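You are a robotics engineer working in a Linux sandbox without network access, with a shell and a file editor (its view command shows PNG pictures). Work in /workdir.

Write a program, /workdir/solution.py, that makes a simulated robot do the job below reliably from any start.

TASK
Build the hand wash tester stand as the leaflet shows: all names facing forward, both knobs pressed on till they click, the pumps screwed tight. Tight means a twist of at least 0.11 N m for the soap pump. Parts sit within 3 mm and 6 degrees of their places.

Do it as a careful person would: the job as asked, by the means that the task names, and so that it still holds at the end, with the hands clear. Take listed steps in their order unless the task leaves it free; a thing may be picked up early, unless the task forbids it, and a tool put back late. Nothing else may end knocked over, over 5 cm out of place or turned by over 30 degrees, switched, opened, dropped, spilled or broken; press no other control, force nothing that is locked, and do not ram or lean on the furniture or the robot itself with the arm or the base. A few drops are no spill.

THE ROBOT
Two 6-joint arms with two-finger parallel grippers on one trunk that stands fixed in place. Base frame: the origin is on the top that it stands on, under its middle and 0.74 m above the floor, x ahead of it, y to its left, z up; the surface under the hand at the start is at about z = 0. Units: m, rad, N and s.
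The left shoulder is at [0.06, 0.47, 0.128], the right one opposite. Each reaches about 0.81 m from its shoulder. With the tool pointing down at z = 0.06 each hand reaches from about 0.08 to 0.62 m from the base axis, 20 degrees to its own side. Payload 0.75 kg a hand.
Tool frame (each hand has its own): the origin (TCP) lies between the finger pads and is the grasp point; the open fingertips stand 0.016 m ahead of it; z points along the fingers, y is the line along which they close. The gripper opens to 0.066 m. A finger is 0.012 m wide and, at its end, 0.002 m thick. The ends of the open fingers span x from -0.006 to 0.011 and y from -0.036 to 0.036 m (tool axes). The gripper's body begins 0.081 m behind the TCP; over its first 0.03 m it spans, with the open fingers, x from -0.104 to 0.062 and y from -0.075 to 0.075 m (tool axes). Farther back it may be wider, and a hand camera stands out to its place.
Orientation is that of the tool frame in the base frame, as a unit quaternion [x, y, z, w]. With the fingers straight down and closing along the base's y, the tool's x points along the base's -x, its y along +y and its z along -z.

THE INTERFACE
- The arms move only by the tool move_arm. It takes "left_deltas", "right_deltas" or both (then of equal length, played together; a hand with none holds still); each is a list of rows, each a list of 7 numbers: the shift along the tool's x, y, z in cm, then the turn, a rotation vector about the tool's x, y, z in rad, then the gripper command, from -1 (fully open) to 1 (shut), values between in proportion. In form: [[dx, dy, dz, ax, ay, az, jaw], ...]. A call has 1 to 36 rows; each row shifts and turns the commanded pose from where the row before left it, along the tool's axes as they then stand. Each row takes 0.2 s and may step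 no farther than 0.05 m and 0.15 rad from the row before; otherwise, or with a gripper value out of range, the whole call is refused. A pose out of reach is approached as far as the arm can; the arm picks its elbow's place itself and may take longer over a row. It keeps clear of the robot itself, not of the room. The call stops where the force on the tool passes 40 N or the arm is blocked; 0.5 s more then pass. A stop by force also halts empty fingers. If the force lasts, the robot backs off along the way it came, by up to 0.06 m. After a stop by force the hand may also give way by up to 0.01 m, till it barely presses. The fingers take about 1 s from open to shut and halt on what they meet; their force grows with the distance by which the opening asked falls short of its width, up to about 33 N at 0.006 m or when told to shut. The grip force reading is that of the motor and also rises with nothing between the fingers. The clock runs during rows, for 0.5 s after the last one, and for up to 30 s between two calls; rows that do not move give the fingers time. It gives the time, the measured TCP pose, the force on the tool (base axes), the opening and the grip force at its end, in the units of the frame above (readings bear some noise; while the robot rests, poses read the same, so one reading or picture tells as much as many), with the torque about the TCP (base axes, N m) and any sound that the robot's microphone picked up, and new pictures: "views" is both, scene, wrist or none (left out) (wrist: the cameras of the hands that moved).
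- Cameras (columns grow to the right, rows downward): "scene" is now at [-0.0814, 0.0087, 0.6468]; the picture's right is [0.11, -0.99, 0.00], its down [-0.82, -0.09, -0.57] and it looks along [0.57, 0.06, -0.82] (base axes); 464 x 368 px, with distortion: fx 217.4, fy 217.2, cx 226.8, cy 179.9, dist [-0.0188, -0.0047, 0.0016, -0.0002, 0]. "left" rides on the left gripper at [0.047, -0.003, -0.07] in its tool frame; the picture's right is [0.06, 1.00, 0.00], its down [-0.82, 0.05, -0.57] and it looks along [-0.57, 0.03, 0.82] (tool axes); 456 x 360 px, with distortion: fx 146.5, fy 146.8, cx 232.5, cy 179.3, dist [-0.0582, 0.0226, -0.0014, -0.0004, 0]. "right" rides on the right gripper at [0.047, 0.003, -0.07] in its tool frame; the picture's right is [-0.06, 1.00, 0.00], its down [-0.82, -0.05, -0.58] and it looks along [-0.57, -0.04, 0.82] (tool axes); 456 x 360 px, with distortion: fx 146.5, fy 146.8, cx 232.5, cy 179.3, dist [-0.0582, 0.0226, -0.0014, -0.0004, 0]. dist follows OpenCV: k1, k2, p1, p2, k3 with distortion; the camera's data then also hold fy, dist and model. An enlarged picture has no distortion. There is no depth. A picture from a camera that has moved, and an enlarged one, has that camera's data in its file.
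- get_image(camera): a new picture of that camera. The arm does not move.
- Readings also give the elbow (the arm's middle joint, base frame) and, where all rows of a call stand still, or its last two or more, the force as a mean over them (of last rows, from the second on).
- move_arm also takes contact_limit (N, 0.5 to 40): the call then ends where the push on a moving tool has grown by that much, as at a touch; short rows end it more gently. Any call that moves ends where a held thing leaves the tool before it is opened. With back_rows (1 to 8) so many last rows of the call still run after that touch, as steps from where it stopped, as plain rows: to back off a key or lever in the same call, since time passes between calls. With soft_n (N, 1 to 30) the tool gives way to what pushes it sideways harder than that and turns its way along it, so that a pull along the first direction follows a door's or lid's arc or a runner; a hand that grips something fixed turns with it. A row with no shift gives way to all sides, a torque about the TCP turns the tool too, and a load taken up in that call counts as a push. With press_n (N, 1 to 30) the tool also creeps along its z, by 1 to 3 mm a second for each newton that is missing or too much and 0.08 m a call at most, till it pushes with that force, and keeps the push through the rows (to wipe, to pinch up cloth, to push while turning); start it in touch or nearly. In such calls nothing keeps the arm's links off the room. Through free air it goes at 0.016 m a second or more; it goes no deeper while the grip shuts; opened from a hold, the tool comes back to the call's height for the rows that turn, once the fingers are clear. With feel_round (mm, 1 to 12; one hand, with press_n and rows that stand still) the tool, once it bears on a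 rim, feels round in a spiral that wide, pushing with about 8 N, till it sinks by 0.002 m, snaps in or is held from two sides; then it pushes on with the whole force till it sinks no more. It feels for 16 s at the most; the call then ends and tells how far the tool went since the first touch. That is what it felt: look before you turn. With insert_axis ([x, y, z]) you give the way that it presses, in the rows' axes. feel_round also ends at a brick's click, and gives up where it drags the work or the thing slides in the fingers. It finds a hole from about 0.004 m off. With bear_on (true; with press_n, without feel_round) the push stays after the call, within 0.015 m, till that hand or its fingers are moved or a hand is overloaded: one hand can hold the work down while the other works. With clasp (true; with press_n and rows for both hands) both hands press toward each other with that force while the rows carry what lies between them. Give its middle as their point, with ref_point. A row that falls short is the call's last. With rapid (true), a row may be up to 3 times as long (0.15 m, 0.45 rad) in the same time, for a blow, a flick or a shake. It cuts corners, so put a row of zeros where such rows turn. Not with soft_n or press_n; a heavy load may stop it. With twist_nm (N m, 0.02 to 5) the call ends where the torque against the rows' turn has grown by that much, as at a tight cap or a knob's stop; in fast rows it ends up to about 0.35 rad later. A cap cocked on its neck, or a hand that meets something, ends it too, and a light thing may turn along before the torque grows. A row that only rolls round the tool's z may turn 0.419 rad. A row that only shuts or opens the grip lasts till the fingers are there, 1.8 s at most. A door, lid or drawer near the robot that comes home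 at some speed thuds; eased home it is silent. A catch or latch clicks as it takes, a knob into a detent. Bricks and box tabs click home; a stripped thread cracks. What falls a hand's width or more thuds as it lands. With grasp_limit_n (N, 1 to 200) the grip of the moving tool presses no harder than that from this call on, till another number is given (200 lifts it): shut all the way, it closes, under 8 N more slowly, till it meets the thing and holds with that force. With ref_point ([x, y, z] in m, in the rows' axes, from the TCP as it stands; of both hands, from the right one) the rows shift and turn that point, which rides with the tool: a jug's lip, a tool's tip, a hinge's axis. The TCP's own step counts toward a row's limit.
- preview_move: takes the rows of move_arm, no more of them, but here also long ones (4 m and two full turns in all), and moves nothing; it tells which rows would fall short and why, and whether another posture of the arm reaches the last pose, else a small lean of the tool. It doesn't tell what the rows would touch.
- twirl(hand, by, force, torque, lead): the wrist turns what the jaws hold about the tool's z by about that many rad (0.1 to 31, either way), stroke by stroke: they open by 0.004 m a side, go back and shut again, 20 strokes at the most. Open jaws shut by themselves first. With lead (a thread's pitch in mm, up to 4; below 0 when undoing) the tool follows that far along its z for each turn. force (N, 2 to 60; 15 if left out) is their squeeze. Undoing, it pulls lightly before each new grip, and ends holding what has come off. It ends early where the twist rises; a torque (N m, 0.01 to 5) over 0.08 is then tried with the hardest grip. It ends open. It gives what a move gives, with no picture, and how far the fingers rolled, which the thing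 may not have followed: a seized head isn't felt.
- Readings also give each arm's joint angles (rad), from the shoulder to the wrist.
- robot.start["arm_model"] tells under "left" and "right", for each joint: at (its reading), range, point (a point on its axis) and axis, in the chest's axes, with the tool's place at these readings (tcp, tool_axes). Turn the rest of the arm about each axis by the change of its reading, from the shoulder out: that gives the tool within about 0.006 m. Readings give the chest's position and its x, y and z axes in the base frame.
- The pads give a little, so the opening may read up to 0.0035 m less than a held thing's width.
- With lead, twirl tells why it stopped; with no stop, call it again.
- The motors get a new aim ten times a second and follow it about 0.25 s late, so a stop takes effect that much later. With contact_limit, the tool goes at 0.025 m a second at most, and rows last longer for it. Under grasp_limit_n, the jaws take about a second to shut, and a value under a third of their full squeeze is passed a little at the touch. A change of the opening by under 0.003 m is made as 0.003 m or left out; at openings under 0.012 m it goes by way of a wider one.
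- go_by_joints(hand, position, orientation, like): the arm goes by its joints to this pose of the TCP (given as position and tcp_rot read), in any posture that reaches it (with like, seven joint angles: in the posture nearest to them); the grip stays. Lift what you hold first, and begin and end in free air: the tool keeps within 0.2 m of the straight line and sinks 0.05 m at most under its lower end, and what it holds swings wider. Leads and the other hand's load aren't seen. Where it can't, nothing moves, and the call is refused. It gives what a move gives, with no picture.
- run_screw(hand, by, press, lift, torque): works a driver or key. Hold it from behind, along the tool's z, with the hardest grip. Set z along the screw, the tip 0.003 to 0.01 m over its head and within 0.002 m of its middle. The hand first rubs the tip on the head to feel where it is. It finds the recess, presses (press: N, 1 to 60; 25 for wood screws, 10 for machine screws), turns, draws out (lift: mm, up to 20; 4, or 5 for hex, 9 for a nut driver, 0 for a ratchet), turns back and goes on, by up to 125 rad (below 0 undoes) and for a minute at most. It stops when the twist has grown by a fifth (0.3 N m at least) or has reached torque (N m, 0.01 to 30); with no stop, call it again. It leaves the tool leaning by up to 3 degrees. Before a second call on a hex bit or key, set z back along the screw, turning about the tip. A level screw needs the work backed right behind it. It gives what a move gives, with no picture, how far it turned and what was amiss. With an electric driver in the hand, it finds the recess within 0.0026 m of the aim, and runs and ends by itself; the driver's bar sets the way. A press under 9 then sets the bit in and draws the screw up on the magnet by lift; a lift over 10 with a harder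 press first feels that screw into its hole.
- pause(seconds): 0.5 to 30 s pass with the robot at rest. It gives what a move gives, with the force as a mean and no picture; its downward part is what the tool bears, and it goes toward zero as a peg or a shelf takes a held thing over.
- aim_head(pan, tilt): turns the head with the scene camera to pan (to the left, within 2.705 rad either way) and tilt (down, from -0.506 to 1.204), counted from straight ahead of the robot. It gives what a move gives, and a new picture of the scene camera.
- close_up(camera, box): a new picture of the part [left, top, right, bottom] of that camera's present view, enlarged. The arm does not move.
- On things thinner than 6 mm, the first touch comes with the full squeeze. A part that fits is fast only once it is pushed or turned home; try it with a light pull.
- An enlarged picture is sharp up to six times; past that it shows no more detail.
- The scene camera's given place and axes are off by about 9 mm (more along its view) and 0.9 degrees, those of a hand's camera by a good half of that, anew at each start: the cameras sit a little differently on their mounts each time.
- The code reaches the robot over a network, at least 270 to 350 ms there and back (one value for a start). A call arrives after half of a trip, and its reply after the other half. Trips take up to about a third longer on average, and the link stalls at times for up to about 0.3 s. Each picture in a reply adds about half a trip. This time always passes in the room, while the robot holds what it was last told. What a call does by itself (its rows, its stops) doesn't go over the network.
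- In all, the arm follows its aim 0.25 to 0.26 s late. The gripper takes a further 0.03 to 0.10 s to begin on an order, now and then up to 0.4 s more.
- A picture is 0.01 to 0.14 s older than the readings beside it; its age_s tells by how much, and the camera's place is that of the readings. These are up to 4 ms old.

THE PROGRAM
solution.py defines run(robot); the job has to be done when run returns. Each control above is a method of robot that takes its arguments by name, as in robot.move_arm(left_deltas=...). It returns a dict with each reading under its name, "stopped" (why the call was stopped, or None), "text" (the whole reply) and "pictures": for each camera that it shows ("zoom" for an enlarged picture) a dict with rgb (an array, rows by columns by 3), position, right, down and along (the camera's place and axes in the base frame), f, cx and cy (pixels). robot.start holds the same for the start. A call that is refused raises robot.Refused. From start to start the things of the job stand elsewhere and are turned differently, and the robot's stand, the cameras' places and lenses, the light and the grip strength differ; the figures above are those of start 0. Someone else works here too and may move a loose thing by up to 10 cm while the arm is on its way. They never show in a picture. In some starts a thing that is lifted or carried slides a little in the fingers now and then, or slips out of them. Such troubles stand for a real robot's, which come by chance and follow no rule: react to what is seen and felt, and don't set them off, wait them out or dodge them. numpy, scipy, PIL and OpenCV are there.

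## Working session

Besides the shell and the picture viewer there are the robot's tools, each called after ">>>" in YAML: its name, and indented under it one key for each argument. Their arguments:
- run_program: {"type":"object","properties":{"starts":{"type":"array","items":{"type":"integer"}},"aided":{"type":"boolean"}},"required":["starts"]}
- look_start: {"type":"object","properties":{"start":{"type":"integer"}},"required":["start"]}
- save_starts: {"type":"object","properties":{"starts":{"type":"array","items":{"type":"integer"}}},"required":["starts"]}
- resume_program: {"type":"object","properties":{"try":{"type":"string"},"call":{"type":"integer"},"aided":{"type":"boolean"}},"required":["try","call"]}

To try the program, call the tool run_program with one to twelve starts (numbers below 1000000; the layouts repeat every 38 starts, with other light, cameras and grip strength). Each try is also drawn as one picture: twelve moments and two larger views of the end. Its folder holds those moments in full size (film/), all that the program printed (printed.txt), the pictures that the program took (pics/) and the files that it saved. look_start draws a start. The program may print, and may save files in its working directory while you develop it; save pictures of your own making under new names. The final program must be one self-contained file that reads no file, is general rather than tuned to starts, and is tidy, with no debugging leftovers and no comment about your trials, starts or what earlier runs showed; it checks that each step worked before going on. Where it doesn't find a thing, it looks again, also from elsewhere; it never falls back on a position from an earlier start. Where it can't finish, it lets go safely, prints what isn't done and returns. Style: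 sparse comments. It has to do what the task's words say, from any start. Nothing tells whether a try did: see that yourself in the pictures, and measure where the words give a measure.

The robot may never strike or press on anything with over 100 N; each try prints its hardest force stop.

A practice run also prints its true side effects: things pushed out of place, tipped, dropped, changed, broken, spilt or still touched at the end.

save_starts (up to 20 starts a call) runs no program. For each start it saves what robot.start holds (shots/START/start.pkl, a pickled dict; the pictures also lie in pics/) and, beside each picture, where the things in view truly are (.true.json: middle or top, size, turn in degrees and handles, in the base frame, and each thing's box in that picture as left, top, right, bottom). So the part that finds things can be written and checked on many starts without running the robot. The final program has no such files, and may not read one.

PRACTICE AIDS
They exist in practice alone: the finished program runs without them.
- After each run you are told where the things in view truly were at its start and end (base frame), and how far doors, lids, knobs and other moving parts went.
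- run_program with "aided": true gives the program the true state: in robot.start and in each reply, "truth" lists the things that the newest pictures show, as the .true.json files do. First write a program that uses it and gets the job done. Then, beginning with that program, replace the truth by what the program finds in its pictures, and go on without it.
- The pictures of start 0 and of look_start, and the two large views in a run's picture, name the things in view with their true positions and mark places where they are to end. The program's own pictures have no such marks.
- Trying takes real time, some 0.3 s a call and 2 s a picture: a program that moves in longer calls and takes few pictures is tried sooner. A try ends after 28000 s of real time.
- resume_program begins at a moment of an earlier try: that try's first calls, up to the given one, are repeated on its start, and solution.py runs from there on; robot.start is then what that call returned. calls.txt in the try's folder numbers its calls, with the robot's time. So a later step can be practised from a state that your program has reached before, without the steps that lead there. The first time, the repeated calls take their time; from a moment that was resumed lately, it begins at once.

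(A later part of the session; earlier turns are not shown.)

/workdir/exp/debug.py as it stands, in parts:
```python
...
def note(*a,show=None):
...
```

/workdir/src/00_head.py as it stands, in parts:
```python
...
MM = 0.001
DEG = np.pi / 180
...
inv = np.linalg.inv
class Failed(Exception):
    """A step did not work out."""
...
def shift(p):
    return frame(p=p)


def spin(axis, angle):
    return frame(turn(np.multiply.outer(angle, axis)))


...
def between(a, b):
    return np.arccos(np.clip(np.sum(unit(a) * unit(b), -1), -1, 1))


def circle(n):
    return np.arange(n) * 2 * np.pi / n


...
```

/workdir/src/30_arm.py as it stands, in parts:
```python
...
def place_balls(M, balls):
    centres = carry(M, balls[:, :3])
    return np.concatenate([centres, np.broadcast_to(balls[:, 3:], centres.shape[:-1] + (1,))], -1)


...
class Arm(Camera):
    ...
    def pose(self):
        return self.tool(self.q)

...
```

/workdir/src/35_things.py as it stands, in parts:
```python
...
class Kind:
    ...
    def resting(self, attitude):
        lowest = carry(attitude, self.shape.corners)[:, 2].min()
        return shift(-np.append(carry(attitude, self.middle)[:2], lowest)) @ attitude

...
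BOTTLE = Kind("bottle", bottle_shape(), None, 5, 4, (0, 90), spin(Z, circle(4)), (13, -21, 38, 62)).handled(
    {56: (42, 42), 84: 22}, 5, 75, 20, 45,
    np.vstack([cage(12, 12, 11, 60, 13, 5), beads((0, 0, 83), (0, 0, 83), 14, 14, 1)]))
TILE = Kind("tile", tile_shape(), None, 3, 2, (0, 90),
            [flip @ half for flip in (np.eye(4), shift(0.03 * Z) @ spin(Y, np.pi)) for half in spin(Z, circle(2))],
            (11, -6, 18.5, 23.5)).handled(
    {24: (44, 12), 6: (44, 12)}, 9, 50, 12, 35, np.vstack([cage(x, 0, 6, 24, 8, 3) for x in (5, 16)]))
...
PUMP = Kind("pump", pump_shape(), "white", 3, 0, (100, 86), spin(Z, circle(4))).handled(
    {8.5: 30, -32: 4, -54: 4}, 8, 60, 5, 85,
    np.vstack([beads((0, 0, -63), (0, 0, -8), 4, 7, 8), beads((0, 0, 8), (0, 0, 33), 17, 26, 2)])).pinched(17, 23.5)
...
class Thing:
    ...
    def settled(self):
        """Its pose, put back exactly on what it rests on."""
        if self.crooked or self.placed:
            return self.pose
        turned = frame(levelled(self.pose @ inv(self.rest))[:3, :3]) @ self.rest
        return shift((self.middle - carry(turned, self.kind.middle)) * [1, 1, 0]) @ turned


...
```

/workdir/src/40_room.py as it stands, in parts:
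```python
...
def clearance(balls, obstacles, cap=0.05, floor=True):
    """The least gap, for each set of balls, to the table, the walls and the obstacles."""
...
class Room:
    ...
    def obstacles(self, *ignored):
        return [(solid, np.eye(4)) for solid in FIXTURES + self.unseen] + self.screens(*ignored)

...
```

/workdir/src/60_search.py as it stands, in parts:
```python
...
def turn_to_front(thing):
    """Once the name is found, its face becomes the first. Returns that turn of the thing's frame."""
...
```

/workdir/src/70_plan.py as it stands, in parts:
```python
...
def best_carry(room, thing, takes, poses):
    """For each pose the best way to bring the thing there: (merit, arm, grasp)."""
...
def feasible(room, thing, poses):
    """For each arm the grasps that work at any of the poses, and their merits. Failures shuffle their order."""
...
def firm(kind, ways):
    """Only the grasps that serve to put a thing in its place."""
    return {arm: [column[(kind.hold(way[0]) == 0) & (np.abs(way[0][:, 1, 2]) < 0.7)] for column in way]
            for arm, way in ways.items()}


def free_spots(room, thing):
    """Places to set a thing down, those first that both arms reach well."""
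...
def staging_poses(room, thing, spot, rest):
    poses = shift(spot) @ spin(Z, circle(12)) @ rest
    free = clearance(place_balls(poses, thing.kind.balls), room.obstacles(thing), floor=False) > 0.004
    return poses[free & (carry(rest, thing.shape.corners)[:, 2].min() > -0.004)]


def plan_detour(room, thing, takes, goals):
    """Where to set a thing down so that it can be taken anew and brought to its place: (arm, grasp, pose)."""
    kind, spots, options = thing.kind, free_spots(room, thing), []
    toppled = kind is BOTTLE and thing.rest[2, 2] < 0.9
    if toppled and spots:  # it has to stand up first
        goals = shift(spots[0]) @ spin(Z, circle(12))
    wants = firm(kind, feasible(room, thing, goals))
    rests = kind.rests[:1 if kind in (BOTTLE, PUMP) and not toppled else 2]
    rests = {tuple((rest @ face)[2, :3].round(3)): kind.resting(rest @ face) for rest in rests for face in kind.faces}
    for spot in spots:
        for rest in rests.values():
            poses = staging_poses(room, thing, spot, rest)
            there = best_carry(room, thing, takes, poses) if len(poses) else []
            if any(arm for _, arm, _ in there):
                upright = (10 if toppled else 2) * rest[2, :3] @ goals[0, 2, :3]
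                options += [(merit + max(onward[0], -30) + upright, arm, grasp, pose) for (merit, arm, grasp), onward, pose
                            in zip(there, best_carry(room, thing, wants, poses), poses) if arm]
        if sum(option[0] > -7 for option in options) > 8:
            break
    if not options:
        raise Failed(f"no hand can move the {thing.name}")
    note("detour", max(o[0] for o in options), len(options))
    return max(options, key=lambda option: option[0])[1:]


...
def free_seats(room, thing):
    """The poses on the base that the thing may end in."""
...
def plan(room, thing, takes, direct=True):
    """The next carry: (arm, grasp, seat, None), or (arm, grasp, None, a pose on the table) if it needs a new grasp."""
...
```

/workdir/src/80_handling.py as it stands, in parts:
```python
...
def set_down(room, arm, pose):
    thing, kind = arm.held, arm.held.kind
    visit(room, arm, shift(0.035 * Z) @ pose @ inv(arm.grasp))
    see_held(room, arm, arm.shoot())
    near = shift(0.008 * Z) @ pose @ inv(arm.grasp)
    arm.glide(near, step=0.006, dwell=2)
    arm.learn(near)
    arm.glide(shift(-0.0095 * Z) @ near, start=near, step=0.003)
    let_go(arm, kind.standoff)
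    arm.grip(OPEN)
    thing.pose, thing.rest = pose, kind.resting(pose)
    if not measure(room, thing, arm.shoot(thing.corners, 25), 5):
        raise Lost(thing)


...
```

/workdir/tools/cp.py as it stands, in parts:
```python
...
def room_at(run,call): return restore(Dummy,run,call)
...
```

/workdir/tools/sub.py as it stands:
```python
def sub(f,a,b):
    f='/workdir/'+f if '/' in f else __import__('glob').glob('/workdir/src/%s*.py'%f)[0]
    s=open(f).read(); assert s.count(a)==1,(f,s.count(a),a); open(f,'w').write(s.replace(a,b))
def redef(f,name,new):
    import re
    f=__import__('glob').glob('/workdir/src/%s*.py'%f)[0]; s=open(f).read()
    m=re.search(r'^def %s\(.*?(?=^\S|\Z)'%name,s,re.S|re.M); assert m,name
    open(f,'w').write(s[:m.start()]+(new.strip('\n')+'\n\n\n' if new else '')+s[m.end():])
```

```bash
cd /workdir && for s in 304 312; do echo == $s; sed -n '/INJECT bar/,$p' runs/059_start$s/debug.txt | grep  "INJECT\|decided\|drag\|FAILED\|take\|held\|stage" | grep -v "  drag" | cut -c1-150 | head -60; done; grep -h "END real" runs/059_*/debug.txt
```

```text
== 304
[361 944s] INJECT bar [ -6.42  16.13 156.5 ]
[364 950s] FAILED bar the bar slipped out of the fingers
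[379 998s] decided bar True [0.4] [178.1  101.74 105.91] [0.   0.01 1.  ]
[379 998s] take bar left [0.18 0.1  0.11] [-0. -0. -1.]
[386 1014s]#150 held bar 0.731 128 [ 0.33 -0.06 -0.35 -0.02  0.06  0.18]
[388 1017s]#151 held bar 0.76 133 [ 0.05  0.01 -0.05 -0.01  0.06  0.  ]
[390 1020s]#153 held bar 0.777 136 [ 0.12 -0.01 -0.03 -0.    0.05 -0.01]
[397 1044s]#155 held bar 0.853 133 [ 0.3   0.05 -1.7  -0.54 13.29 -0.6 ]
[397 1044s] FAILED bar the bar has slid in the fingers
[407 1060s]#158 held bar 0.805 128 [ 0.02  0.09  0.33 -0.02  0.21 -0.02]
[407 1060s] FAILED bar no hand can move the bar
[412 1065s]#160 held bar 0.792 126 [-0.01  0.01  0.01 -0.02  0.12  0.  ]
[414 1071s]#161 held bar 0.761 121 [-0.05 -0.15 -0.15 -0.   -0.03  0.05]
[416 1074s]#163 held bar 0.794 127 [ 0.04 -0.03  0.    0.    0.01  0.02]
[423 1098s]#165 held bar 0.768 116 [ 0.03  0.04 -1.73 -0.7  10.72 -0.75]
[423 1098s] FAILED bar the bar has slid in the fingers
[433 1114s]#168 held bar 0.742 112 [ 0.12  0.09  0.03 -0.02  0.08 -0.01]
[433 1114s] FAILED bar no hand can move the bar
[438 1119s]#170 held bar 0.728 110 [ 0.04  0.01 -0.   -0.02  0.07  0.  ]
[440 1125s]#171 held bar 0.813 122 [-0.15 -0.08 -0.08  0.02  0.04  0.06]
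[442 1128s]#173 held bar 0.76 114 [ 0.01 -0.   -0.08 -0.03  0.05 -0.01]
[449 1152s]#175 held bar 0.767 115 [-0.16 -0.09 -2.22 -0.9  10.53  0.01]
[449 1152s] FAILED bar the bar has slid in the fingers
[459 1168s]#178 held bar 0.827 124 [ 0.12  0.11 -0.19 -0.05  0.25  0.  ]
[459 1168s] FAILED bar no hand can move the bar
[464 1173s]#180 held bar 0.833 125 [ 0.05  0.01 -0.   -0.03  0.13  0.02]
[466 1179s]#181 held bar 0.767 115 [-0.15 -0.15 -0.02  0.09  0.06  0.12]
[468 1182s]#183 held bar 0.78 117 [-0.03 -0.01 -0.   -0.    0.06  0.03]
[475 1206s]#185 held bar 0.073 11 [-0.23 -0.12 -0.24 -0.01 -0.03 -0.01]
[475 1206s] FAILED bar the bar has slid in the fingers
[485 1227s]#188 held bar 0.688 99 [-1.32  0.07 -2.15 -1.22 11.56 -0.07]
[485 1227s] FAILED bar no hand can move the bar
[490 1232s]#190 held bar 0.688 99 [ 0.06  0.02 -0.08 -0.04  0.1   0.01]
[490 1232s] FAILED bar no hand can move the bar
[495 1237s]#192 held bar 0.683 97 [ 0.04 -0.02 -0.11 -0.03  0.08  0.02]
[495 1237s] FAILED bar no hand can move the bar
[500 1242s]#194 held bar 0.699 100 [-0.    0.02 -0.04 -0.03  0.09  0.02]
[500 1242s] FAILED bar no hand can move the bar
[505 1248s]#196 held bar 0.727 104 [ 0.03  0.03 -0.08 -0.02  0.09 -0.  ]
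[505 1248s] FAILED bar no hand can move the bar
[510 1253s]#198 held bar 0.724 105 [ 0.05 -0.02 -0.03  0.01  0.15  0.01]
[510 1253s] FAILED bar no hand can move the bar
[515 1258s]#200 held bar 0.671 96 [-0.06  0.    0.03  0.01  0.1   0.01]
[515 1258s] FAILED bar no hand can move the bar
== 312
[387 1008s] INJECT bar [ -7.6   36.37 119.35]
[390 1014s] FAILED bar the bar slipped out of the fingers
[405 1064s] decided bar True [-0.06, -0.05] [448.74  54.32  51.91] [-0.25 -0.6   0.76]
[412 1115s] decided bar True [0.17, 0.4, 0.47, 0.69] [394.26   0.43  10.98] [-0.    0.37  0.93]
[412 1115s] FAILED bar no hand can move the bar
[418 1129s] drag bar left [ 0. 25.  0.] [-0.1  0.  -1. ]
[425 1153s] dragged [ -1.26  23.19 -11.86  -2.25  -1.17  -0.22]
[426 1155s] FAILED bar no hand can move the bar
[441 1206s] decided bar True [-0.05] [476.36 -35.2   47.06] [-0.23 -0.67  0.7 ]
[448 1260s] decided bar True [-0.05, 0.45, 0.58] [395.85  20.73  10.65] [ 0.   -0.31  0.95]
[448 1260s] drag bar left [ 0. 25.  0.] [-0.09 -0.13 -0.99]
[456 1293s] dragged [ -6.69  19.43 -11.3   -2.22  -0.95  -0.96]
[457 1296s] FAILED bar no hand can move the bar
[472 1347s] decided bar True [-0.07, -0.02] [477.89 -35.49  40.6 ] [-0.26 -0.73  0.63]
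[472 1347s] FAILED bar no hand can move the bar
[486 1398s] decided bar True [0.35, 0.51] [473.1   70.98  40.1 ] [-0.23  0.71  0.67]
[486 1398s] FAILED bar no hand can move the bar
[501 1452s] decided bar True [-0.01] [453.19  60.77  53.86] [-0.23 -0.68  0.7 ]
[506 1496s] decided bar True [0.03, 0.51, 0.65] [393.34  36.33   4.61] [ 0. -0.  1.]
[506 1496s] drag bar left [15.31 36.96  0.  ] [-0.07 -0.04 -1.  ]
[514 1531s] dragged [ 8.75 34.06 -5.24 -1.95  0.11 -1.7 ]
[515 1533s] FAILED bar no hand can move the bar
[530 1586s] decided bar True [-0.01] [458.64  54.28  53.15] [-0.25 -0.67  0.7 ]
[535 1628s] decided bar True [0.45, 0.61, 0.61] [397.97  65.63   4.3 ] [-0.   -0.02  1.  ]
[535 1628s] drag bar left [25.  0.  0.] [-0.07 -0.03 -1.  ]
[542 1654s] dragged [20.49 -4.   -5.49 -1.49 -0.37 -1.1 ]
[543 1656s] FAILED bar no hand can move the bar
[557 1704s] decided bar True [0.64, 0.66] [414.96  61.95   4.9 ] [ 0.   -0.01  1.  ]
[557 1704s] drag bar left [-23.1   -9.57   0.  ] [-0.05 -0.05 -1.  ]
[565 1735s] dragged [-17.2   -3.68  -5.99  -0.75  -1.89   2.25]
[566 1737s] FAILED bar no hand can move the bar
[582 1790s] decided bar True [0.21] [251.16 -16.62  55.14] [-0.   -0.07  1.  ]
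[582 1790s] take bar right [ 0.25 -0.01  0.05] [ 0.14 -0.32 -0.94]
[585 1802s] FAILED bar the bar needs another grasp
[589 1811s] FAILED bar no hand can move the bar
[602 1854s] decided bar True [0.02, 0.02] [281.73 -23.71  49.29] [ 0.07 -0.08  0.99]
[607 1896s] decided bar True [0.35] [286.08  -5.25  34.74] [-0.    0.01  1.  ]
[607 1896s] FAILED bar no hand can move the bar
[623 1951s] decided bar True [-0.05, 0.08, 0.08] [270.08 -21.89  58.04] [ 0.   -0.06  1.  ]
[628 1991s] decided bar True [0.13, 0.39] [287.44  -7.37  36.19] [0.02 0.02 1.  ]
[628 1991s] FAILED bar no hand can move the bar
[643 2047s] decided bar True [-0.13, 0.01, 0.01] [262.55 -21.23  55.66] [ 0.   -0.06  1.  ]
[652 2136s] decided bar True [0.46, 0.58] [401.68  61.71   2.76] [ 0.  -0.1  1. ]
[652 2136s] drag bar left [  9.57 -23.1    0.  ] [-0.02 -0.04 -1.  ]
[660 2170s] dragged [ 10.38 -22.61  -2.43  -0.46  -0.21   0.04]
[661 2173s] FAILED bar no hand can move the bar
[677 2229s] decided bar True [-0.09] [266.74 -20.66  50.29] [ 0.08 -0.04  1.  ]
[686 2317s] decided bar True [-0.05, 0.26, 0.26] [404.67  51.18   1.36] [ 0.02 -0.08  1.  ]
[686 2317s] drag bar left [ -0. -25.   0.] [-0.05 -0.01 -1.  ]
[694 2352s] dragged [  4.   -23.51  -2.12  -0.56  -0.81   0.35]
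[695 2354s] FAILED bar no hand can move the bar
[524 1279s] END real 2429.368 cpu 332.779
[676 1827s] END real 3444.124 cpu 530.763
[893 2379s] END real 3991.421 cpu 489.456
[622 1559s] END real 2345.486 cpu 314.047
[1096 3222s] END real 6337.38 cpu 1311.202
[995 2748s] END real 4793.256 cpu 677.378
[699 2364s] END real 6149.984 cpu 2111.606
[1519 3986s] END real 6809.191 cpu 1300.685
[660 1553s] END real 2281.475 cpu 286.295
[1100 3251s] END real 6517.662 cpu 1304.361
[673 1715s] END real 2362.034 cpu 284.099
[1726 7679s] END real 14295.966 cpu 6705.691
```

```bash
cd /workdir; sed -n '/INJECT knob/,$p' runs/059_start315/debug.txt | grep  "INJECT\|decided\|drag\|FAILED\|take\|stage\|insert\|>>\|base 0" | grep -v "  drag" | cut -c1-140 | awk '!/base 0/ || !/ \[ *-?[0-2]\./' | head -64; echo; sed -n '/INJECT knob/,$p' runs/059_start305/debug.txt | grep  "INJECT\|decided\|drag\|FAILED\|take\|stage\|insert\|felt" | grep -v "  drag" | cut -c1-140 | head -24; echo; sed -n '/INJECT bar/,$p' runs/059_start304/debug.txt | sed -n 10,24p | cut -c1-200
```

```text
[530 1455s] INJECT knob [134.82  14.08 132.75]
[533 1461s] FAILED knob the knob slipped out of the fingers
[556 1518s] decided knob True [-0.09] [ 335.41 -110.49  106.62] [-0.14  0.18  0.97]
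[564 1551s] decided knob True [0.1, 0.26, 0.26, 0.48] [ 308.59 -142.41   35.19] [-0.34  0.94  0.08]
[564 1551s] FAILED knob no hand can move the knob
[569 1562s] drag knob right [-25.   0.   0.] [ 0.54 -0.13 -0.83]
[576 1590s] dragged [-23.99   0.04 -13.05   1.25  -0.62   0.51]
[577 1592s] FAILED knob no hand can move the knob
[592 1622s] decided knob False [0.3, 0.43] [ 302.39 -142.34   36.86] [-0.  0.  1.]
[592 1622s] take knob right [ 0.3  -0.14  0.04] [ 0.33  0.09 -0.94]
[597 1637s] FAILED knob the fingers missed the knob
[604 1652s] take knob right [ 0.3  -0.14  0.04] [ 0.33 -0.09 -0.94]
[606 1659s] FAILED knob the knob isn't where it was
[621 1692s] decided knob False [0.27, 0.34] [ 301.26 -141.09   36.82] [ 0. -0.  1.]
[626 1710s] decided knob True [-0.04, -0.03, -0.0, 0.14] [ 338.18 -103.41   98.25] [-0.66  0.13  0.74]
[632 1734s] decided knob True [-0.05, 0.24, 0.39, 0.39] [ 334.61 -106.35   95.42] [-0.17 -0.16  0.97]
[632 1734s] take knob right [ 0.33 -0.11  0.1 ] [-0.11 -0.04 -0.99]
[634 1741s] FAILED knob the knob isn't where it was
[654 1788s] decided knob True [-0.09, -0.02, 0.03, 0.07] [ 334.65 -101.73  109.12] [0.29 0.28 0.91]
[661 1820s] decided knob True [-0.01, 0.19, 0.3, 0.6] [341.49 -40.75  91.91] [0.1  0.11 0.99]
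[670 1859s] decided knob True [-0.03, 0.16, 0.19] [348.33  84.41  95.19] [ 0.29 -0.06  0.95]
[670 1859s] take knob left [0.35 0.08 0.1 ] [-0.14 -0.21 -0.97]
[676 1876s]    >> move_arm {} heard: pop
[677 1876s] insert 0.136 [ 0.37 -0.4  -0.84]
[678 1884s]    >> move_arm {} heard: thud | stopped in row 33 (left hand): the held thing left the tool.
[678 1884s] FAILED knob stopped in row 33 (left hand): the held thing left the tool; the commanded pose is now the measured one
[698 1952s] decided knob False [0.3, 0.33, 0.36, 0.72] [459.78  30.3    9.45] [0. 1. 0.]
[704 1992s] decided pump False [0.46, 0.48, 0.57, 0.57] [ 480.45 -239.33   17.52] [ 0.01  0.98 -0.17]
[719 2025s] FAILED knob the knob didn't click
[738 2060s] FAILED knob the knob didn't click
[743 2068s] take knob left [0.46 0.03 0.01] [-0.22 -0.36 -0.91]
[750 2084s] insert -0.136 [-0.31 -0.89 -0.34]
[753 2094s] FAILED knob the base isn't where it was
[764 2108s] stage [0.1  0.08 0.01]
[795 2186s] decided knob False [0.64, 0.66] [ 211.73 -183.83    9.71] [-0.  1.  0.]
[795 2186s] drag knob right [-23.1    9.57   0.  ] [ 0.16 -0.16 -0.97]
[802 2210s] dragged [-25.25  10.97 -15.27   1.27  -0.13   0.65]
[803 2213s] FAILED knob no hand can move the knob
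[819 2239s] decided knob True [0.31, 0.32, 0.39, 0.4] [ 201.59 -179.47    9.75] [-0.15  0.51  0.85]
[819 2239s] take knob right [ 0.2  -0.18  0.01] [ 0.13 -0.06 -0.99]
[821 2250s] FAILED knob the knob isn't where it was
[836 2280s] decided knob True [0.48, 0.51, 0.51, 0.54] [ 202.08 -179.25    8.84] [0.01 1.   0.07]
[836 2280s] take knob right [ 0.2  -0.18  0.01] [ 0.05 -0.01 -1.  ]
[838 2288s] FAILED knob the knob needs another grasp
[844 2300s] take knob right [ 0.2  -0.18  0.01] [ 0.1  -0.04 -0.99]
[851 2319s] stage [0.23 0.04 0.01]
[859 2341s] FAILED knob the knob isn't where it was
[873 2368s] decided knob False [0.37, 0.5, 0.54, 0.6] [221.86  36.6    9.81] [-0.  1. -0.]
[873 2368s] take knob right [0.22 0.04 0.01] [-0.26  0.43 -0.87]
[881 2393s] insert 0.136 [ 0.71 -0.49 -0.5 ]
[918 2465s]    >> move_arm {} heard: snap
[922 2472s] take knob left [0.1  0.07 0.01] [-0.31  0.15 -0.94]
[929 2488s] insert -0.136 [-0.53 -0.78 -0.34]
[933 2497s] FAILED knob the base isn't where it was
[945 2513s] insert -0.136 [-0.53 -0.77 -0.34]
[947 2527s] FAILED knob the base isn't where it was
[958 2541s] stage [0.1  0.08 0.01]
[969 2574s] take knob right [0.11 0.07 0.01] [-0.25  0.43 -0.87]
[976 2591s] insert -0.136 [ 0.86 -0.07 -0.5 ]
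[987 2614s]    >> move_arm {} heard: snap
[993 2628s] take pump right [ 0.48 -0.24  0.02] [ 0.1   0.13 -0.99]
[1000 2658s] stage [0.21 0.08 0.02]
[1012 2692s] take pump left [0.22 0.07 0.02] [ 0.43 -0.26 -0.86]
[1019 2714s] insert 0.09 [ 0.72 -0.49 -0.5 ]

[480 1326s] INJECT knob [-134.69   16.26  167.02]
[483 1333s] FAILED knob the knob slipped out of the fingers
[501 1373s] decided knob False [0.06, 0.13] [310.44  75.95  33.67] [ 0.  1. -0.]
[508 1402s] decided knob True [-0.13, 0.25, 0.37, 0.45] [337.64 -10.75  93.43] [0.08 0.31 0.95]
[525 1469s] decided knob True [-0.0, 0.25] [340.48 -69.64  94.03] [-0.01  0.3   0.95]
[530 1488s] decided knob True [-0.16, -0.15, -0.15, -0.15] [329.88  44.89 103.2 ] [0.1  0.11 0.99]
[530 1488s] FAILED knob the knob is nowhere to be seen
[548 1532s] decided knob True [-0.08, -0.08, -0.07, -0.07] [344.95  49.61  99.96] [0.28 0.09 0.95]
[555 1561s] decided knob True [0.1, 0.11, 0.13, 0.17] [322.43 111.   110.41] [-0.01  0.95  0.32]
[555 1561s] take knob left [0.32 0.11 0.11] [-0.19 -0.38 -0.91]
[558 1576s] FAILED knob the knob isn't where it was
[578 1627s] decided knob True [-0.13, 0.03, 0.28, 0.7] [316.   128.51  97.16] [ 0.59 -0.37  0.72]
[578 1627s] take knob left [0.31 0.13 0.1 ] [ 0.44 -0.23 -0.87]
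[586 1648s] insert -0.136 [ 0.11 -0.33 -0.94]
[593 1679s] felt [-10.56   6.94   2.69  -1.71  -1.41   0.37] 17.8
[600 1707s] felt [-0.56  2.88 13.48 -1.48 -1.25 -0.12] 17.8
[607 1731s] felt [-13.94   5.52   3.68  -0.93  -0.95  -0.13] 17.8
[608 1734s] FAILED knob the knob won't go in
[617 1747s] FAILED knob no hand can move the knob
[622 1753s] FAILED knob no hand can move the knob
[627 1758s] FAILED knob no hand can move the knob
[632 1764s] FAILED knob no hand can move the knob
[637 1770s] FAILED knob no hand can move the knob
[642 1776s] FAILED knob no hand can move the knob

[379 998s] take bar left [0.18 0.1  0.11] [-0. -0. -1.]
[381 1004s]#149 measure bar 0.848 0.791 [ 0.16 -0.83 -0.24 -0.86  0.8  -0.12]
[383 1010s] at grasp [-1.16 -0.76  0.15 -0.03 -0.1   0.35]
[384 1012s] gripped bar 39.4 33.0
[386 1014s]#150 held bar 0.731 128 [ 0.33 -0.06 -0.35 -0.02  0.06  0.18]
[386 1014s] insert 0.0 [-0.   -0.01 -1.  ]
[388 1017s]#151 held bar 0.76 133 [ 0.05  0.01 -0.05 -0.01  0.06  0.  ]
[388 1017s]#152 base 0.841 90 [ 0.41 -0.52  0.17  0.32 -0.19  0.34] [0.32 0.43 0.94 0.36 0.36 0.23]
[390 1020s]#153 held bar 0.777 136 [ 0.12 -0.01 -0.03 -0.    0.05 -0.01]
[390 1020s]#154 base 0.854 82 [-0.41 -0.05 -0.3   0.02 -0.03 -0.01] [0.3  0.45 0.9  0.36 0.36 0.25]
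[391 1024s] before [ 3.29 -1.82 21.93 -1.3  -0.34 -0.07]
[392 1037s]    >> move_arm {'press_n': 10, 'feel_round': 6} the left: [-0.0103, 0.0015, -0.0072] | stopped in row 3 (left hand): SANK.
[395 1042s] felt [-5.86 -2.04 14.06 -3.18 -1.05  0.84] 39.4
[397 1044s]#155 held bar 0.853 133 [ 0.3   0.05 -1.7  -0.54 13.29 -0.6 ]
[397 1044s]#156 base 0.792 84 [ 0.17  0.1   0.12 -0.01  0.03 -0.04] [0.33 0.44 0.9  0.35 0.35 0.24]
```

```bash
cd /workdir && ls runs/059_start358/cp_* | sed 's/.*cp_//;s/.pkl//' | sort -n | tr '\n' ' '; echo; ls runs/059_start354/cp_* | sed 's/.*cp_//;s/.pkl//' | sort -n | tr '\n' ' '; echo; sed -n '/INJECT green tile/,$p' runs/059_start308/debug.txt | grep "INJECT\|decided\|drag\|FAILED\|take\|stage\|insert\|detour\|seated" | cut -c1-140 | head -30
```

```text
73 97 99 124 126 154 176 195 216 218 241 243 264 266 294 312 339 363 387 411 435 459 480 482 503 505 529 553 577 601 625 649 672 
71 95 97 116 131 133 165 186 208 210 230 247 269 271 298 322 324 349 377 397 415 433 451 469 487 511 513 534 536 554 571 589 607 625 643 659 
[278 750s] INJECT green tile [ -6.46 -82.32 158.19]
[281 757s] FAILED green tile the green tile slipped out of the fingers
[295 792s] decided green tile False [0.7, 0.7, 0.71, 0.86] [259.33  20.85   6.74] [-0.  1.  0.]
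[295 792s] detour -11.711 221
[295 792s] take green tile left [0.26 0.02 0.01] [ 0.5   0.05 -0.87]
[302 814s] detour -8.306 121
[302 814s] stage [0.24 0.2  0.01]
[313 842s] take green tile left [0.23 0.19 0.01] [ 0.66  0.38 -0.64]
[320 858s] insert 0.03 [ 0.61  0.04 -0.79]
[339 901s]#131 seated green tile 0.75 0.688 [ 5.4  -3.95  4.5   4.93 13.45  4.33]
[339 901s] FAILED green tile the green tile sits badly
[348 923s] FAILED green tile the green tile isn't where it was
[363 957s] decided green tile False [0.52, 0.64, 0.64, 0.64] [298.22 -25.45  34.43] [0. 1. 0.]
[370 980s] drag green tile left [-23.1   -9.57   0.  ] [ 0.17 -0.02 -0.99]
[375 1003s]   drag [ 2.02 -4.37  2.25 -1.47 -0.39 -0.18]
[376 1005s]   drag [-10.32  -6.47   2.25  -1.39  -0.69   0.82]
[377 1008s]   drag [-34.62 -11.33  -1.91  -0.88  -0.15  -0.08]
[378 1009s] dragged [-35.15 -10.15  -2.34  -0.46   0.08  -0.05]
[379 1012s] FAILED green tile no hand can move the green tile
[394 1050s] decided green tile True [0.83, 0.83, 0.83, 0.83] [258.26 -41.73  14.85] [-0.01  0.06  1.  ]
[398 1061s] detour -35.605 240
[398 1061s] take green tile right [ 0.26 -0.04  0.01] [ 0.11  0.01 -0.99]
[405 1082s] detour -34.669 101
[405 1082s] stage [ 0.11 -0.1   0.03]
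[416 1105s] detour -35.052 240
[416 1105s] take green tile right [ 0.1  -0.1   0.01] [ 0.   -0.17 -0.98]
[423 1125s] detour -33.989 99
[423 1125s] stage [ 0.11 -0.1   0.03]
[434 1144s] detour -35.051 267
[434 1144s] take green tile right [ 0.11 -0.1   0.01] [-0.   -0.17 -0.98]
```

```bash
cd /workdir && cat > exp/t33.py <<'E'
exec(open('/workdir/tools/cp.py').read())
for run,c in (('059_start358',339),('059_start354',397)):
    room=room_at(run,c); thing=next(t for t in room.things if t.name=='green tile'); kind=thing.kind
    thing.pose = thing.pose @ turn_to_front(thing)
    print(run,thing.middle/MM,'up in thing',thing.pose[2,:3],'rest',thing.rest[2,:3],thing.evidence,thing.failures,thing.crooked)
    takes=feasible(room,thing,thing.pose[None])
    for a,(g,m) in takes.items():
        lean=between((thing.pose@inv(g))[:,:3,2],-Z)/DEG
        print(a.name,len(g),{int(round(l)):round(float(m[np.abs(lean-l)<3].max()),1) for l in np.unique((lean/10).round()*10) if (np.abs(lean-l)<3).any()})
    goals=room.base.pose@free_seats(room,thing); wants=firm(kind,feasible(room,thing,goals))
    rests={tuple((rest @ face)[2, :3].round(3)): kind.resting(rest @ face) for rest in kind.rests[:2] for face in kind.faces}
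    spots=free_spots(room,thing); print(len(spots),'goal up',goals[0,2,:3])
    for key,rest in rests.items():
        best=[]
        for spot in spots[:6]:
            poses=staging_poses(room,thing,spot,rest)
            there=best_carry(room,thing,takes,poses); on=best_carry(room,thing,wants,poses)
            best.append((round(max(t[0] for t in there),1),round(max(t[0] for t in on),1)))
        print('  ',np.array(key),[tuple(map(float,b)) for b in best])
E
time python exp/t33.py
```

```text
059_start358 [ 109.32 -144.07    5.99] up in thing [ 0.  1. -0.] rest [-0.  1. -0.] [ -0.   -14.    -0.   -13.78] 2 False
left 9 {10: -4.7, 20: -2.3, 30: -2.7, 40: -4.5}
right 30 {0: -1.7, 10: -1.6, 20: -2.0, 30: -2.3}
20 goal up [ 0. -0.  1.]
   [0. 0. 1.] [(-inf, -1.1), (-inf, -1.1), (-inf, -1.2), (-inf, -1.2), (-inf, -1.2), (-inf, -1.1)]
   [-0.  0. -1.] [(-inf, -inf), (-inf, -inf), (-9.5, -inf), (-11.9, -inf), (-9.4, -inf), (-9.6, -inf)]
   [0. 1. 0.] [(-3.5, -inf), (-3.5, -inf), (-3.5, -inf), (-3.5, -inf), (-4.5, -inf), (-3.5, -inf)]
   [ 0. -1.  0.] [(-inf, -8.3), (-inf, -8.4), (-inf, -8.2), (-inf, -8.2), (-inf, -8.2), (-inf, -8.1)]
059_start354 [399.71 212.13  14.94] up in thing [ 0.  0. -1.] rest [ 0.  0. -1.] [1.5 0.  0.  0. ] 1 False
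left 71 {0: -1.7, 10: -1.9, 20: -2.4, 30: -2.8, 40: -3.1, 50: -3.6, 60: -4.5}
right 0 {}
20 goal up [ 0. -0.  1.]
   [0. 0. 1.] [(-inf, -1.1), (-inf, -1.1), (-inf, -1.1), (-inf, -1.1), (-inf, -1.1), (-inf, -1.1)]
   [-0.  0. -1.] [(-3.5, -inf), (-3.5, -inf), (-3.5, -inf), (-3.5, -inf), (-3.5, -inf), (-3.7, -inf)]
   [0. 1. 0.] [(-inf, -inf), (-inf, -inf), (-inf, -inf), (-inf, -inf), (-inf, -inf), (-inf, -inf)]
   [ 0. -1.  0.] [(-inf, -inf), (-inf, -inf), (-inf, -inf), (-inf, -inf), (-inf, -inf), (-inf, -inf)]
real	0m5.001s
user	0m4.584s
sys	0m0.228s
```

```bash
cd /workdir && nproc && python - <<'E'
exec(open('/workdir/tools/sub.py').read())
redef('70','plan_detour','''def releases(kind, lying):
    """Pairs of attitudes: one that a thing is let go in, and the one it then settles in.

    Over the table the hand can't lean far enough to turn a tile fully over an edge, so its weight does the rest.
    """
    rests = {tuple((rest @ face)[2, :3].round(3)): kind.resting(rest @ face)
             for rest in kind.rests[:1 + lying] for face in kind.faces}
    return [(kind.resting(rest @ spin(X, way * DEG * (10 if abs(rest[2, 2]) > 0.9 else 40))), rest)
            for rest in rests.values() for way in ((0, -1, 1) if kind is TILE else (0,))]


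def plan_detour(room, thing, takes, goals):
    """Where to set a thing down so that it can be taken anew and brought to its place: (arm, grasp, pose)."""
    kind, spots, options = thing.kind, free_spots(room, thing), []
    toppled = kind is BOTTLE and thing.rest[2, 2] < 0.9
    if toppled and spots:  # it has to stand up first
        goals = shift(spots[0]) @ spin(Z, circle(12))
    wants = firm(kind, feasible(room, thing, goals))
    tops = kind.faces[thing.evidence > thing.evidence.max() - 1, :3, 2]
    whims = np.random.default_rng(thing.detours).normal(0, thing.detours > 2, len(spots))  # to break out of a loop
    for spot, whim in zip(spots, whims):
        for release, rest in releases(kind, toppled or kind not in (BOTTLE, PUMP)):
            poses = staging_poses(room, thing, spot, release)
            there = best_carry(room, thing, takes, poses) if len(poses) else []
            if any(arm for _, arm, _ in there):
                upright = (10 if toppled else 5 if kind is TILE else 2) * max(tops @ rest[2, :3])
                worth = whim + upright - 3 * (not np.allclose(release, rest))
                options += [(merit + max(onward[0], -30) + worth, arm, grasp, pose) for (merit, arm, grasp), onward, pose
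                            in zip(there, best_carry(room, thing, wants, poses @ inv(release) @ rest), poses) if arm]
        if sum(option[0] > -7 for option in options) > 8:
            break
    if not options:
        raise Failed(f"no hand can move the {thing.name}")
    note("detour", max(o[0] for o in options), len(options))
    return max(options, key=lambda option: option[0])[1:]
''')
sub('80','''    thing.pose, thing.rest = pose, kind.resting(pose)
''','''    thing.pose, thing.rest = pose, max((rest for _, rest in releases(kind, True)), key=lambda rest: rest[2, :3] @ pose[2, :3])
''')
E
cat > exp/t34.py <<'E'
exec(open('/workdir/tools/cp.py').read())
from multiprocessing import Pool
def chain(seed):
    rng=np.random.default_rng(seed)
    run,c=(('059_start358',339),('059_start354',397),('059_start308',416))[seed%3]
    room=room_at(run,c); thing=next(t for t in room.things if t.name=='green tile'); kind=thing.kind
    att=[spin(X,np.pi/2),spin(X,-np.pi/2),spin(Y,np.pi),spin(Y,np.pi/2)][seed%4]
    while True:
        pose=shift((rng.uniform(.12,.42),rng.uniform(-.2,.25),0))@spin(Z,rng.uniform(0,7))@kind.resting(att)
        if clearance(place_balls(pose,kind.balls),room.obstacles(thing),floor=False)>0.012: break
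    thing.pose,thing.rest,thing.detours,thing.failures,thing.crooked=pose,kind.resting(att),0,1,False
    thing.evidence=np.array([1.5,0,0,0]); log=[]; t0=time.process_time()
    for k in range(8):
        log.append(tuple(thing.rest[2,:3].round().astype(int).tolist()))
        try:
            arm,grasp,seat_,pose=plan(room,thing,feasible(room,thing,thing.pose[None]))
            if seat_ is not None: log.append('INSERT'); break
            _,_,seat_,pose=plan(room,thing,{arm:(grasp[None],np.zeros(1))})
        except Failed as f: log.append('nohand'); thing.failures+=1; continue
        thing.detours+=1; thing.pose=pose
        thing.rest=max((rest for _, rest in releases(kind, True)), key=lambda rest: rest[2, :3] @ pose[2, :3]); log.append(round(between(thing.rest[2,:3],pose[2,:3])/DEG)); thing.pose=thing.settled()
    return seed,log,round(time.process_time()-t0)
with Pool(os.cpu_count()) as p:
    for r in p.imap(chain,range(24)): print(*r)
E
time OMP_NUM_THREADS=1 timeout 400 python exp/t34.py
```

```text
2
0 [(0, 1, 0), 0, (0, 0, 1), 'INSERT'] 2
1 [(0, -1, 0), 10, (0, 0, 1), 'INSERT'] 4
2 [(0, 0, -1), 40, (0, -1, 0), 'INSERT'] 19
3 [(-1, 0, 0), 0, (0, 0, 1), 'INSERT'] 2
4 [(0, 1, 0), 0, (0, 0, 1), 'INSERT'] 2
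5 [(0, -1, 0), 0, (0, -1, 0), 'INSERT'] 12
6 [(0, 0, -1), 40, (0, -1, 0), 0, (0, -1, 0), 0, (0, -1, 0), 0, (0, -1, 0), 0, (0, 0, 1), 'INSERT'] 59
7 [(-1, 0, 0), 'nohand', (-1, 0, 0), 'nohand', (-1, 0, 0), 'nohand', (-1, 0, 0), 'nohand', (-1, 0, 0), 'nohand', (-1, 0, 0), 'nohand', (-1, 0, 0), 'nohand', (-1, 0, 0), 'nohand'] 28
8 [(0, 1, 0), 0, (0, 1, 0), 0, (0, 1, 0), 0, (0, 1, 0), 0, (0, 1, 0), 0, (0, 1, 0), 0, (0, 0, 1), 'INSERT'] 43
9 [(0, -1, 0), 0, (0, -1, 0), 0, (0, -1, 0), 0, (0, -1, 0), 0, (0, -1, 0), 0, (0, 0, 1), 'INSERT'] 54
10 [(0, 0, -1), 40, (0, -1, 0), 0, (0, 0, 1), 'INSERT'] 17
11 [(-1, 0, 0), 0, (0, 0, 1), 'INSERT'] 2
12 [(0, 1, 0), 0, (0, 1, 0), 0, (0, 0, 1), 'INSERT'] 12
13 [(0, -1, 0), 0, (0, 0, 1), 'INSERT'] 2
14 [(0, 0, -1), 40, (0, -1, 0), 'INSERT'] 7
15 [(-1, 0, 0), 0, (0, 0, 1), 'INSERT'] 1
16 [(0, 1, 0), 0, (0, 0, 1), 'INSERT'] 2
17 [(0, -1, 0), 10, (0, 0, 1), 'INSERT'] 6
18 [(0, 0, -1), 40, (0, 1, 0), 10, (0, 0, 1), 'INSERT'] 20
19 [(-1, 0, 0), 'nohand', (-1, 0, 0), 'nohand', (-1, 0, 0), 'nohand', (-1, 0, 0), 0, (0, 0, 1), 'INSERT'] 15
20 [(0, 1, 0), 0, (0, 1, 0), 0, (0, 0, 1), 'INSERT'] 8multiprocessing.pool.RemoteTraceback: 
"""
Traceback (most recent call last):
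  File "/workdir/exp/t34.py", line 21, in chain
    thing.rest=max((rest for _, rest in releases(kind, True)), key=lambda rest: rest[2, :3] @ pose[2, :3]); log.append(round(between(thing.rest[2,:3],pose[2,:3])/DEG)); thing.pose=thing.settled()
               ~~~^^^^^^^^^^^^^^^^^^^^^^^^^^^^^^^^^^^^^^^^^^^^^^^^^^^^^^^^^^^^^^^^^^^^^^^^^^^^^^^^^^^^^^^^
  File "/workdir/exp/t34.py", line 21, in <lambda>
    thing.rest=max((rest for _, rest in releases(kind, True)), key=lambda rest: rest[2, :3] @ pose[2, :3]); log.append(round(between(thing.rest[2,:3],pose[2,:3])/DEG)); thing.pose=thing.settled()
                                                                                              ~~~~^^^^^^^
TypeError: 'NoneType' object is not subscriptable
"""

The above exception was the direct cause of the following exception:

Traceback (most recent call last):
  File "/workdir/exp/t34.py", line 24, in <module>
    for r in p.imap(chain,range(24)): print(*r)
             ~~~~~~^^^^^^^^^^^^^^^^^
TypeError: 'NoneType' object is not subscriptable

real	2m46.643s
user	5m27.315s
sys	0m0.941s
```

```bash
cd /workdir && cat tools/final.sh && ls bak | tail -20 && wc -l src/*.py
```

```text
  043_start365 cp_73 = calibration; bench: tools/mk.sh e15 043_start365 73 + resume 042_start365 call 442
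#!/bin/sh
# the final program: src without debugging lines
cd /workdir; cat src/*.py | grep -v 'note(' > solution.py; python -m py_compile solution.py; python -m pyflakes solution.py 2>/dev/null; wc solution.py
final_038.py
final_040.py
final_041.py
final_042.py
final_048.py
final_050.py
src_040
src_041
src_042
src_048
src_050
src_058
src_ctx4
   101 src/00_head.py
   212 src/10_shapes.py
   267 src/20_vision.py
   237 src/30_arm.py
   151 src/35_things.py
   147 src/40_room.py
   112 src/50_calibration.py
   470 src/60_search.py
   193 src/70_plan.py
   314 src/80_handling.py
   173 src/85_screwing.py
   102 src/90_job.py
  2479 total
```

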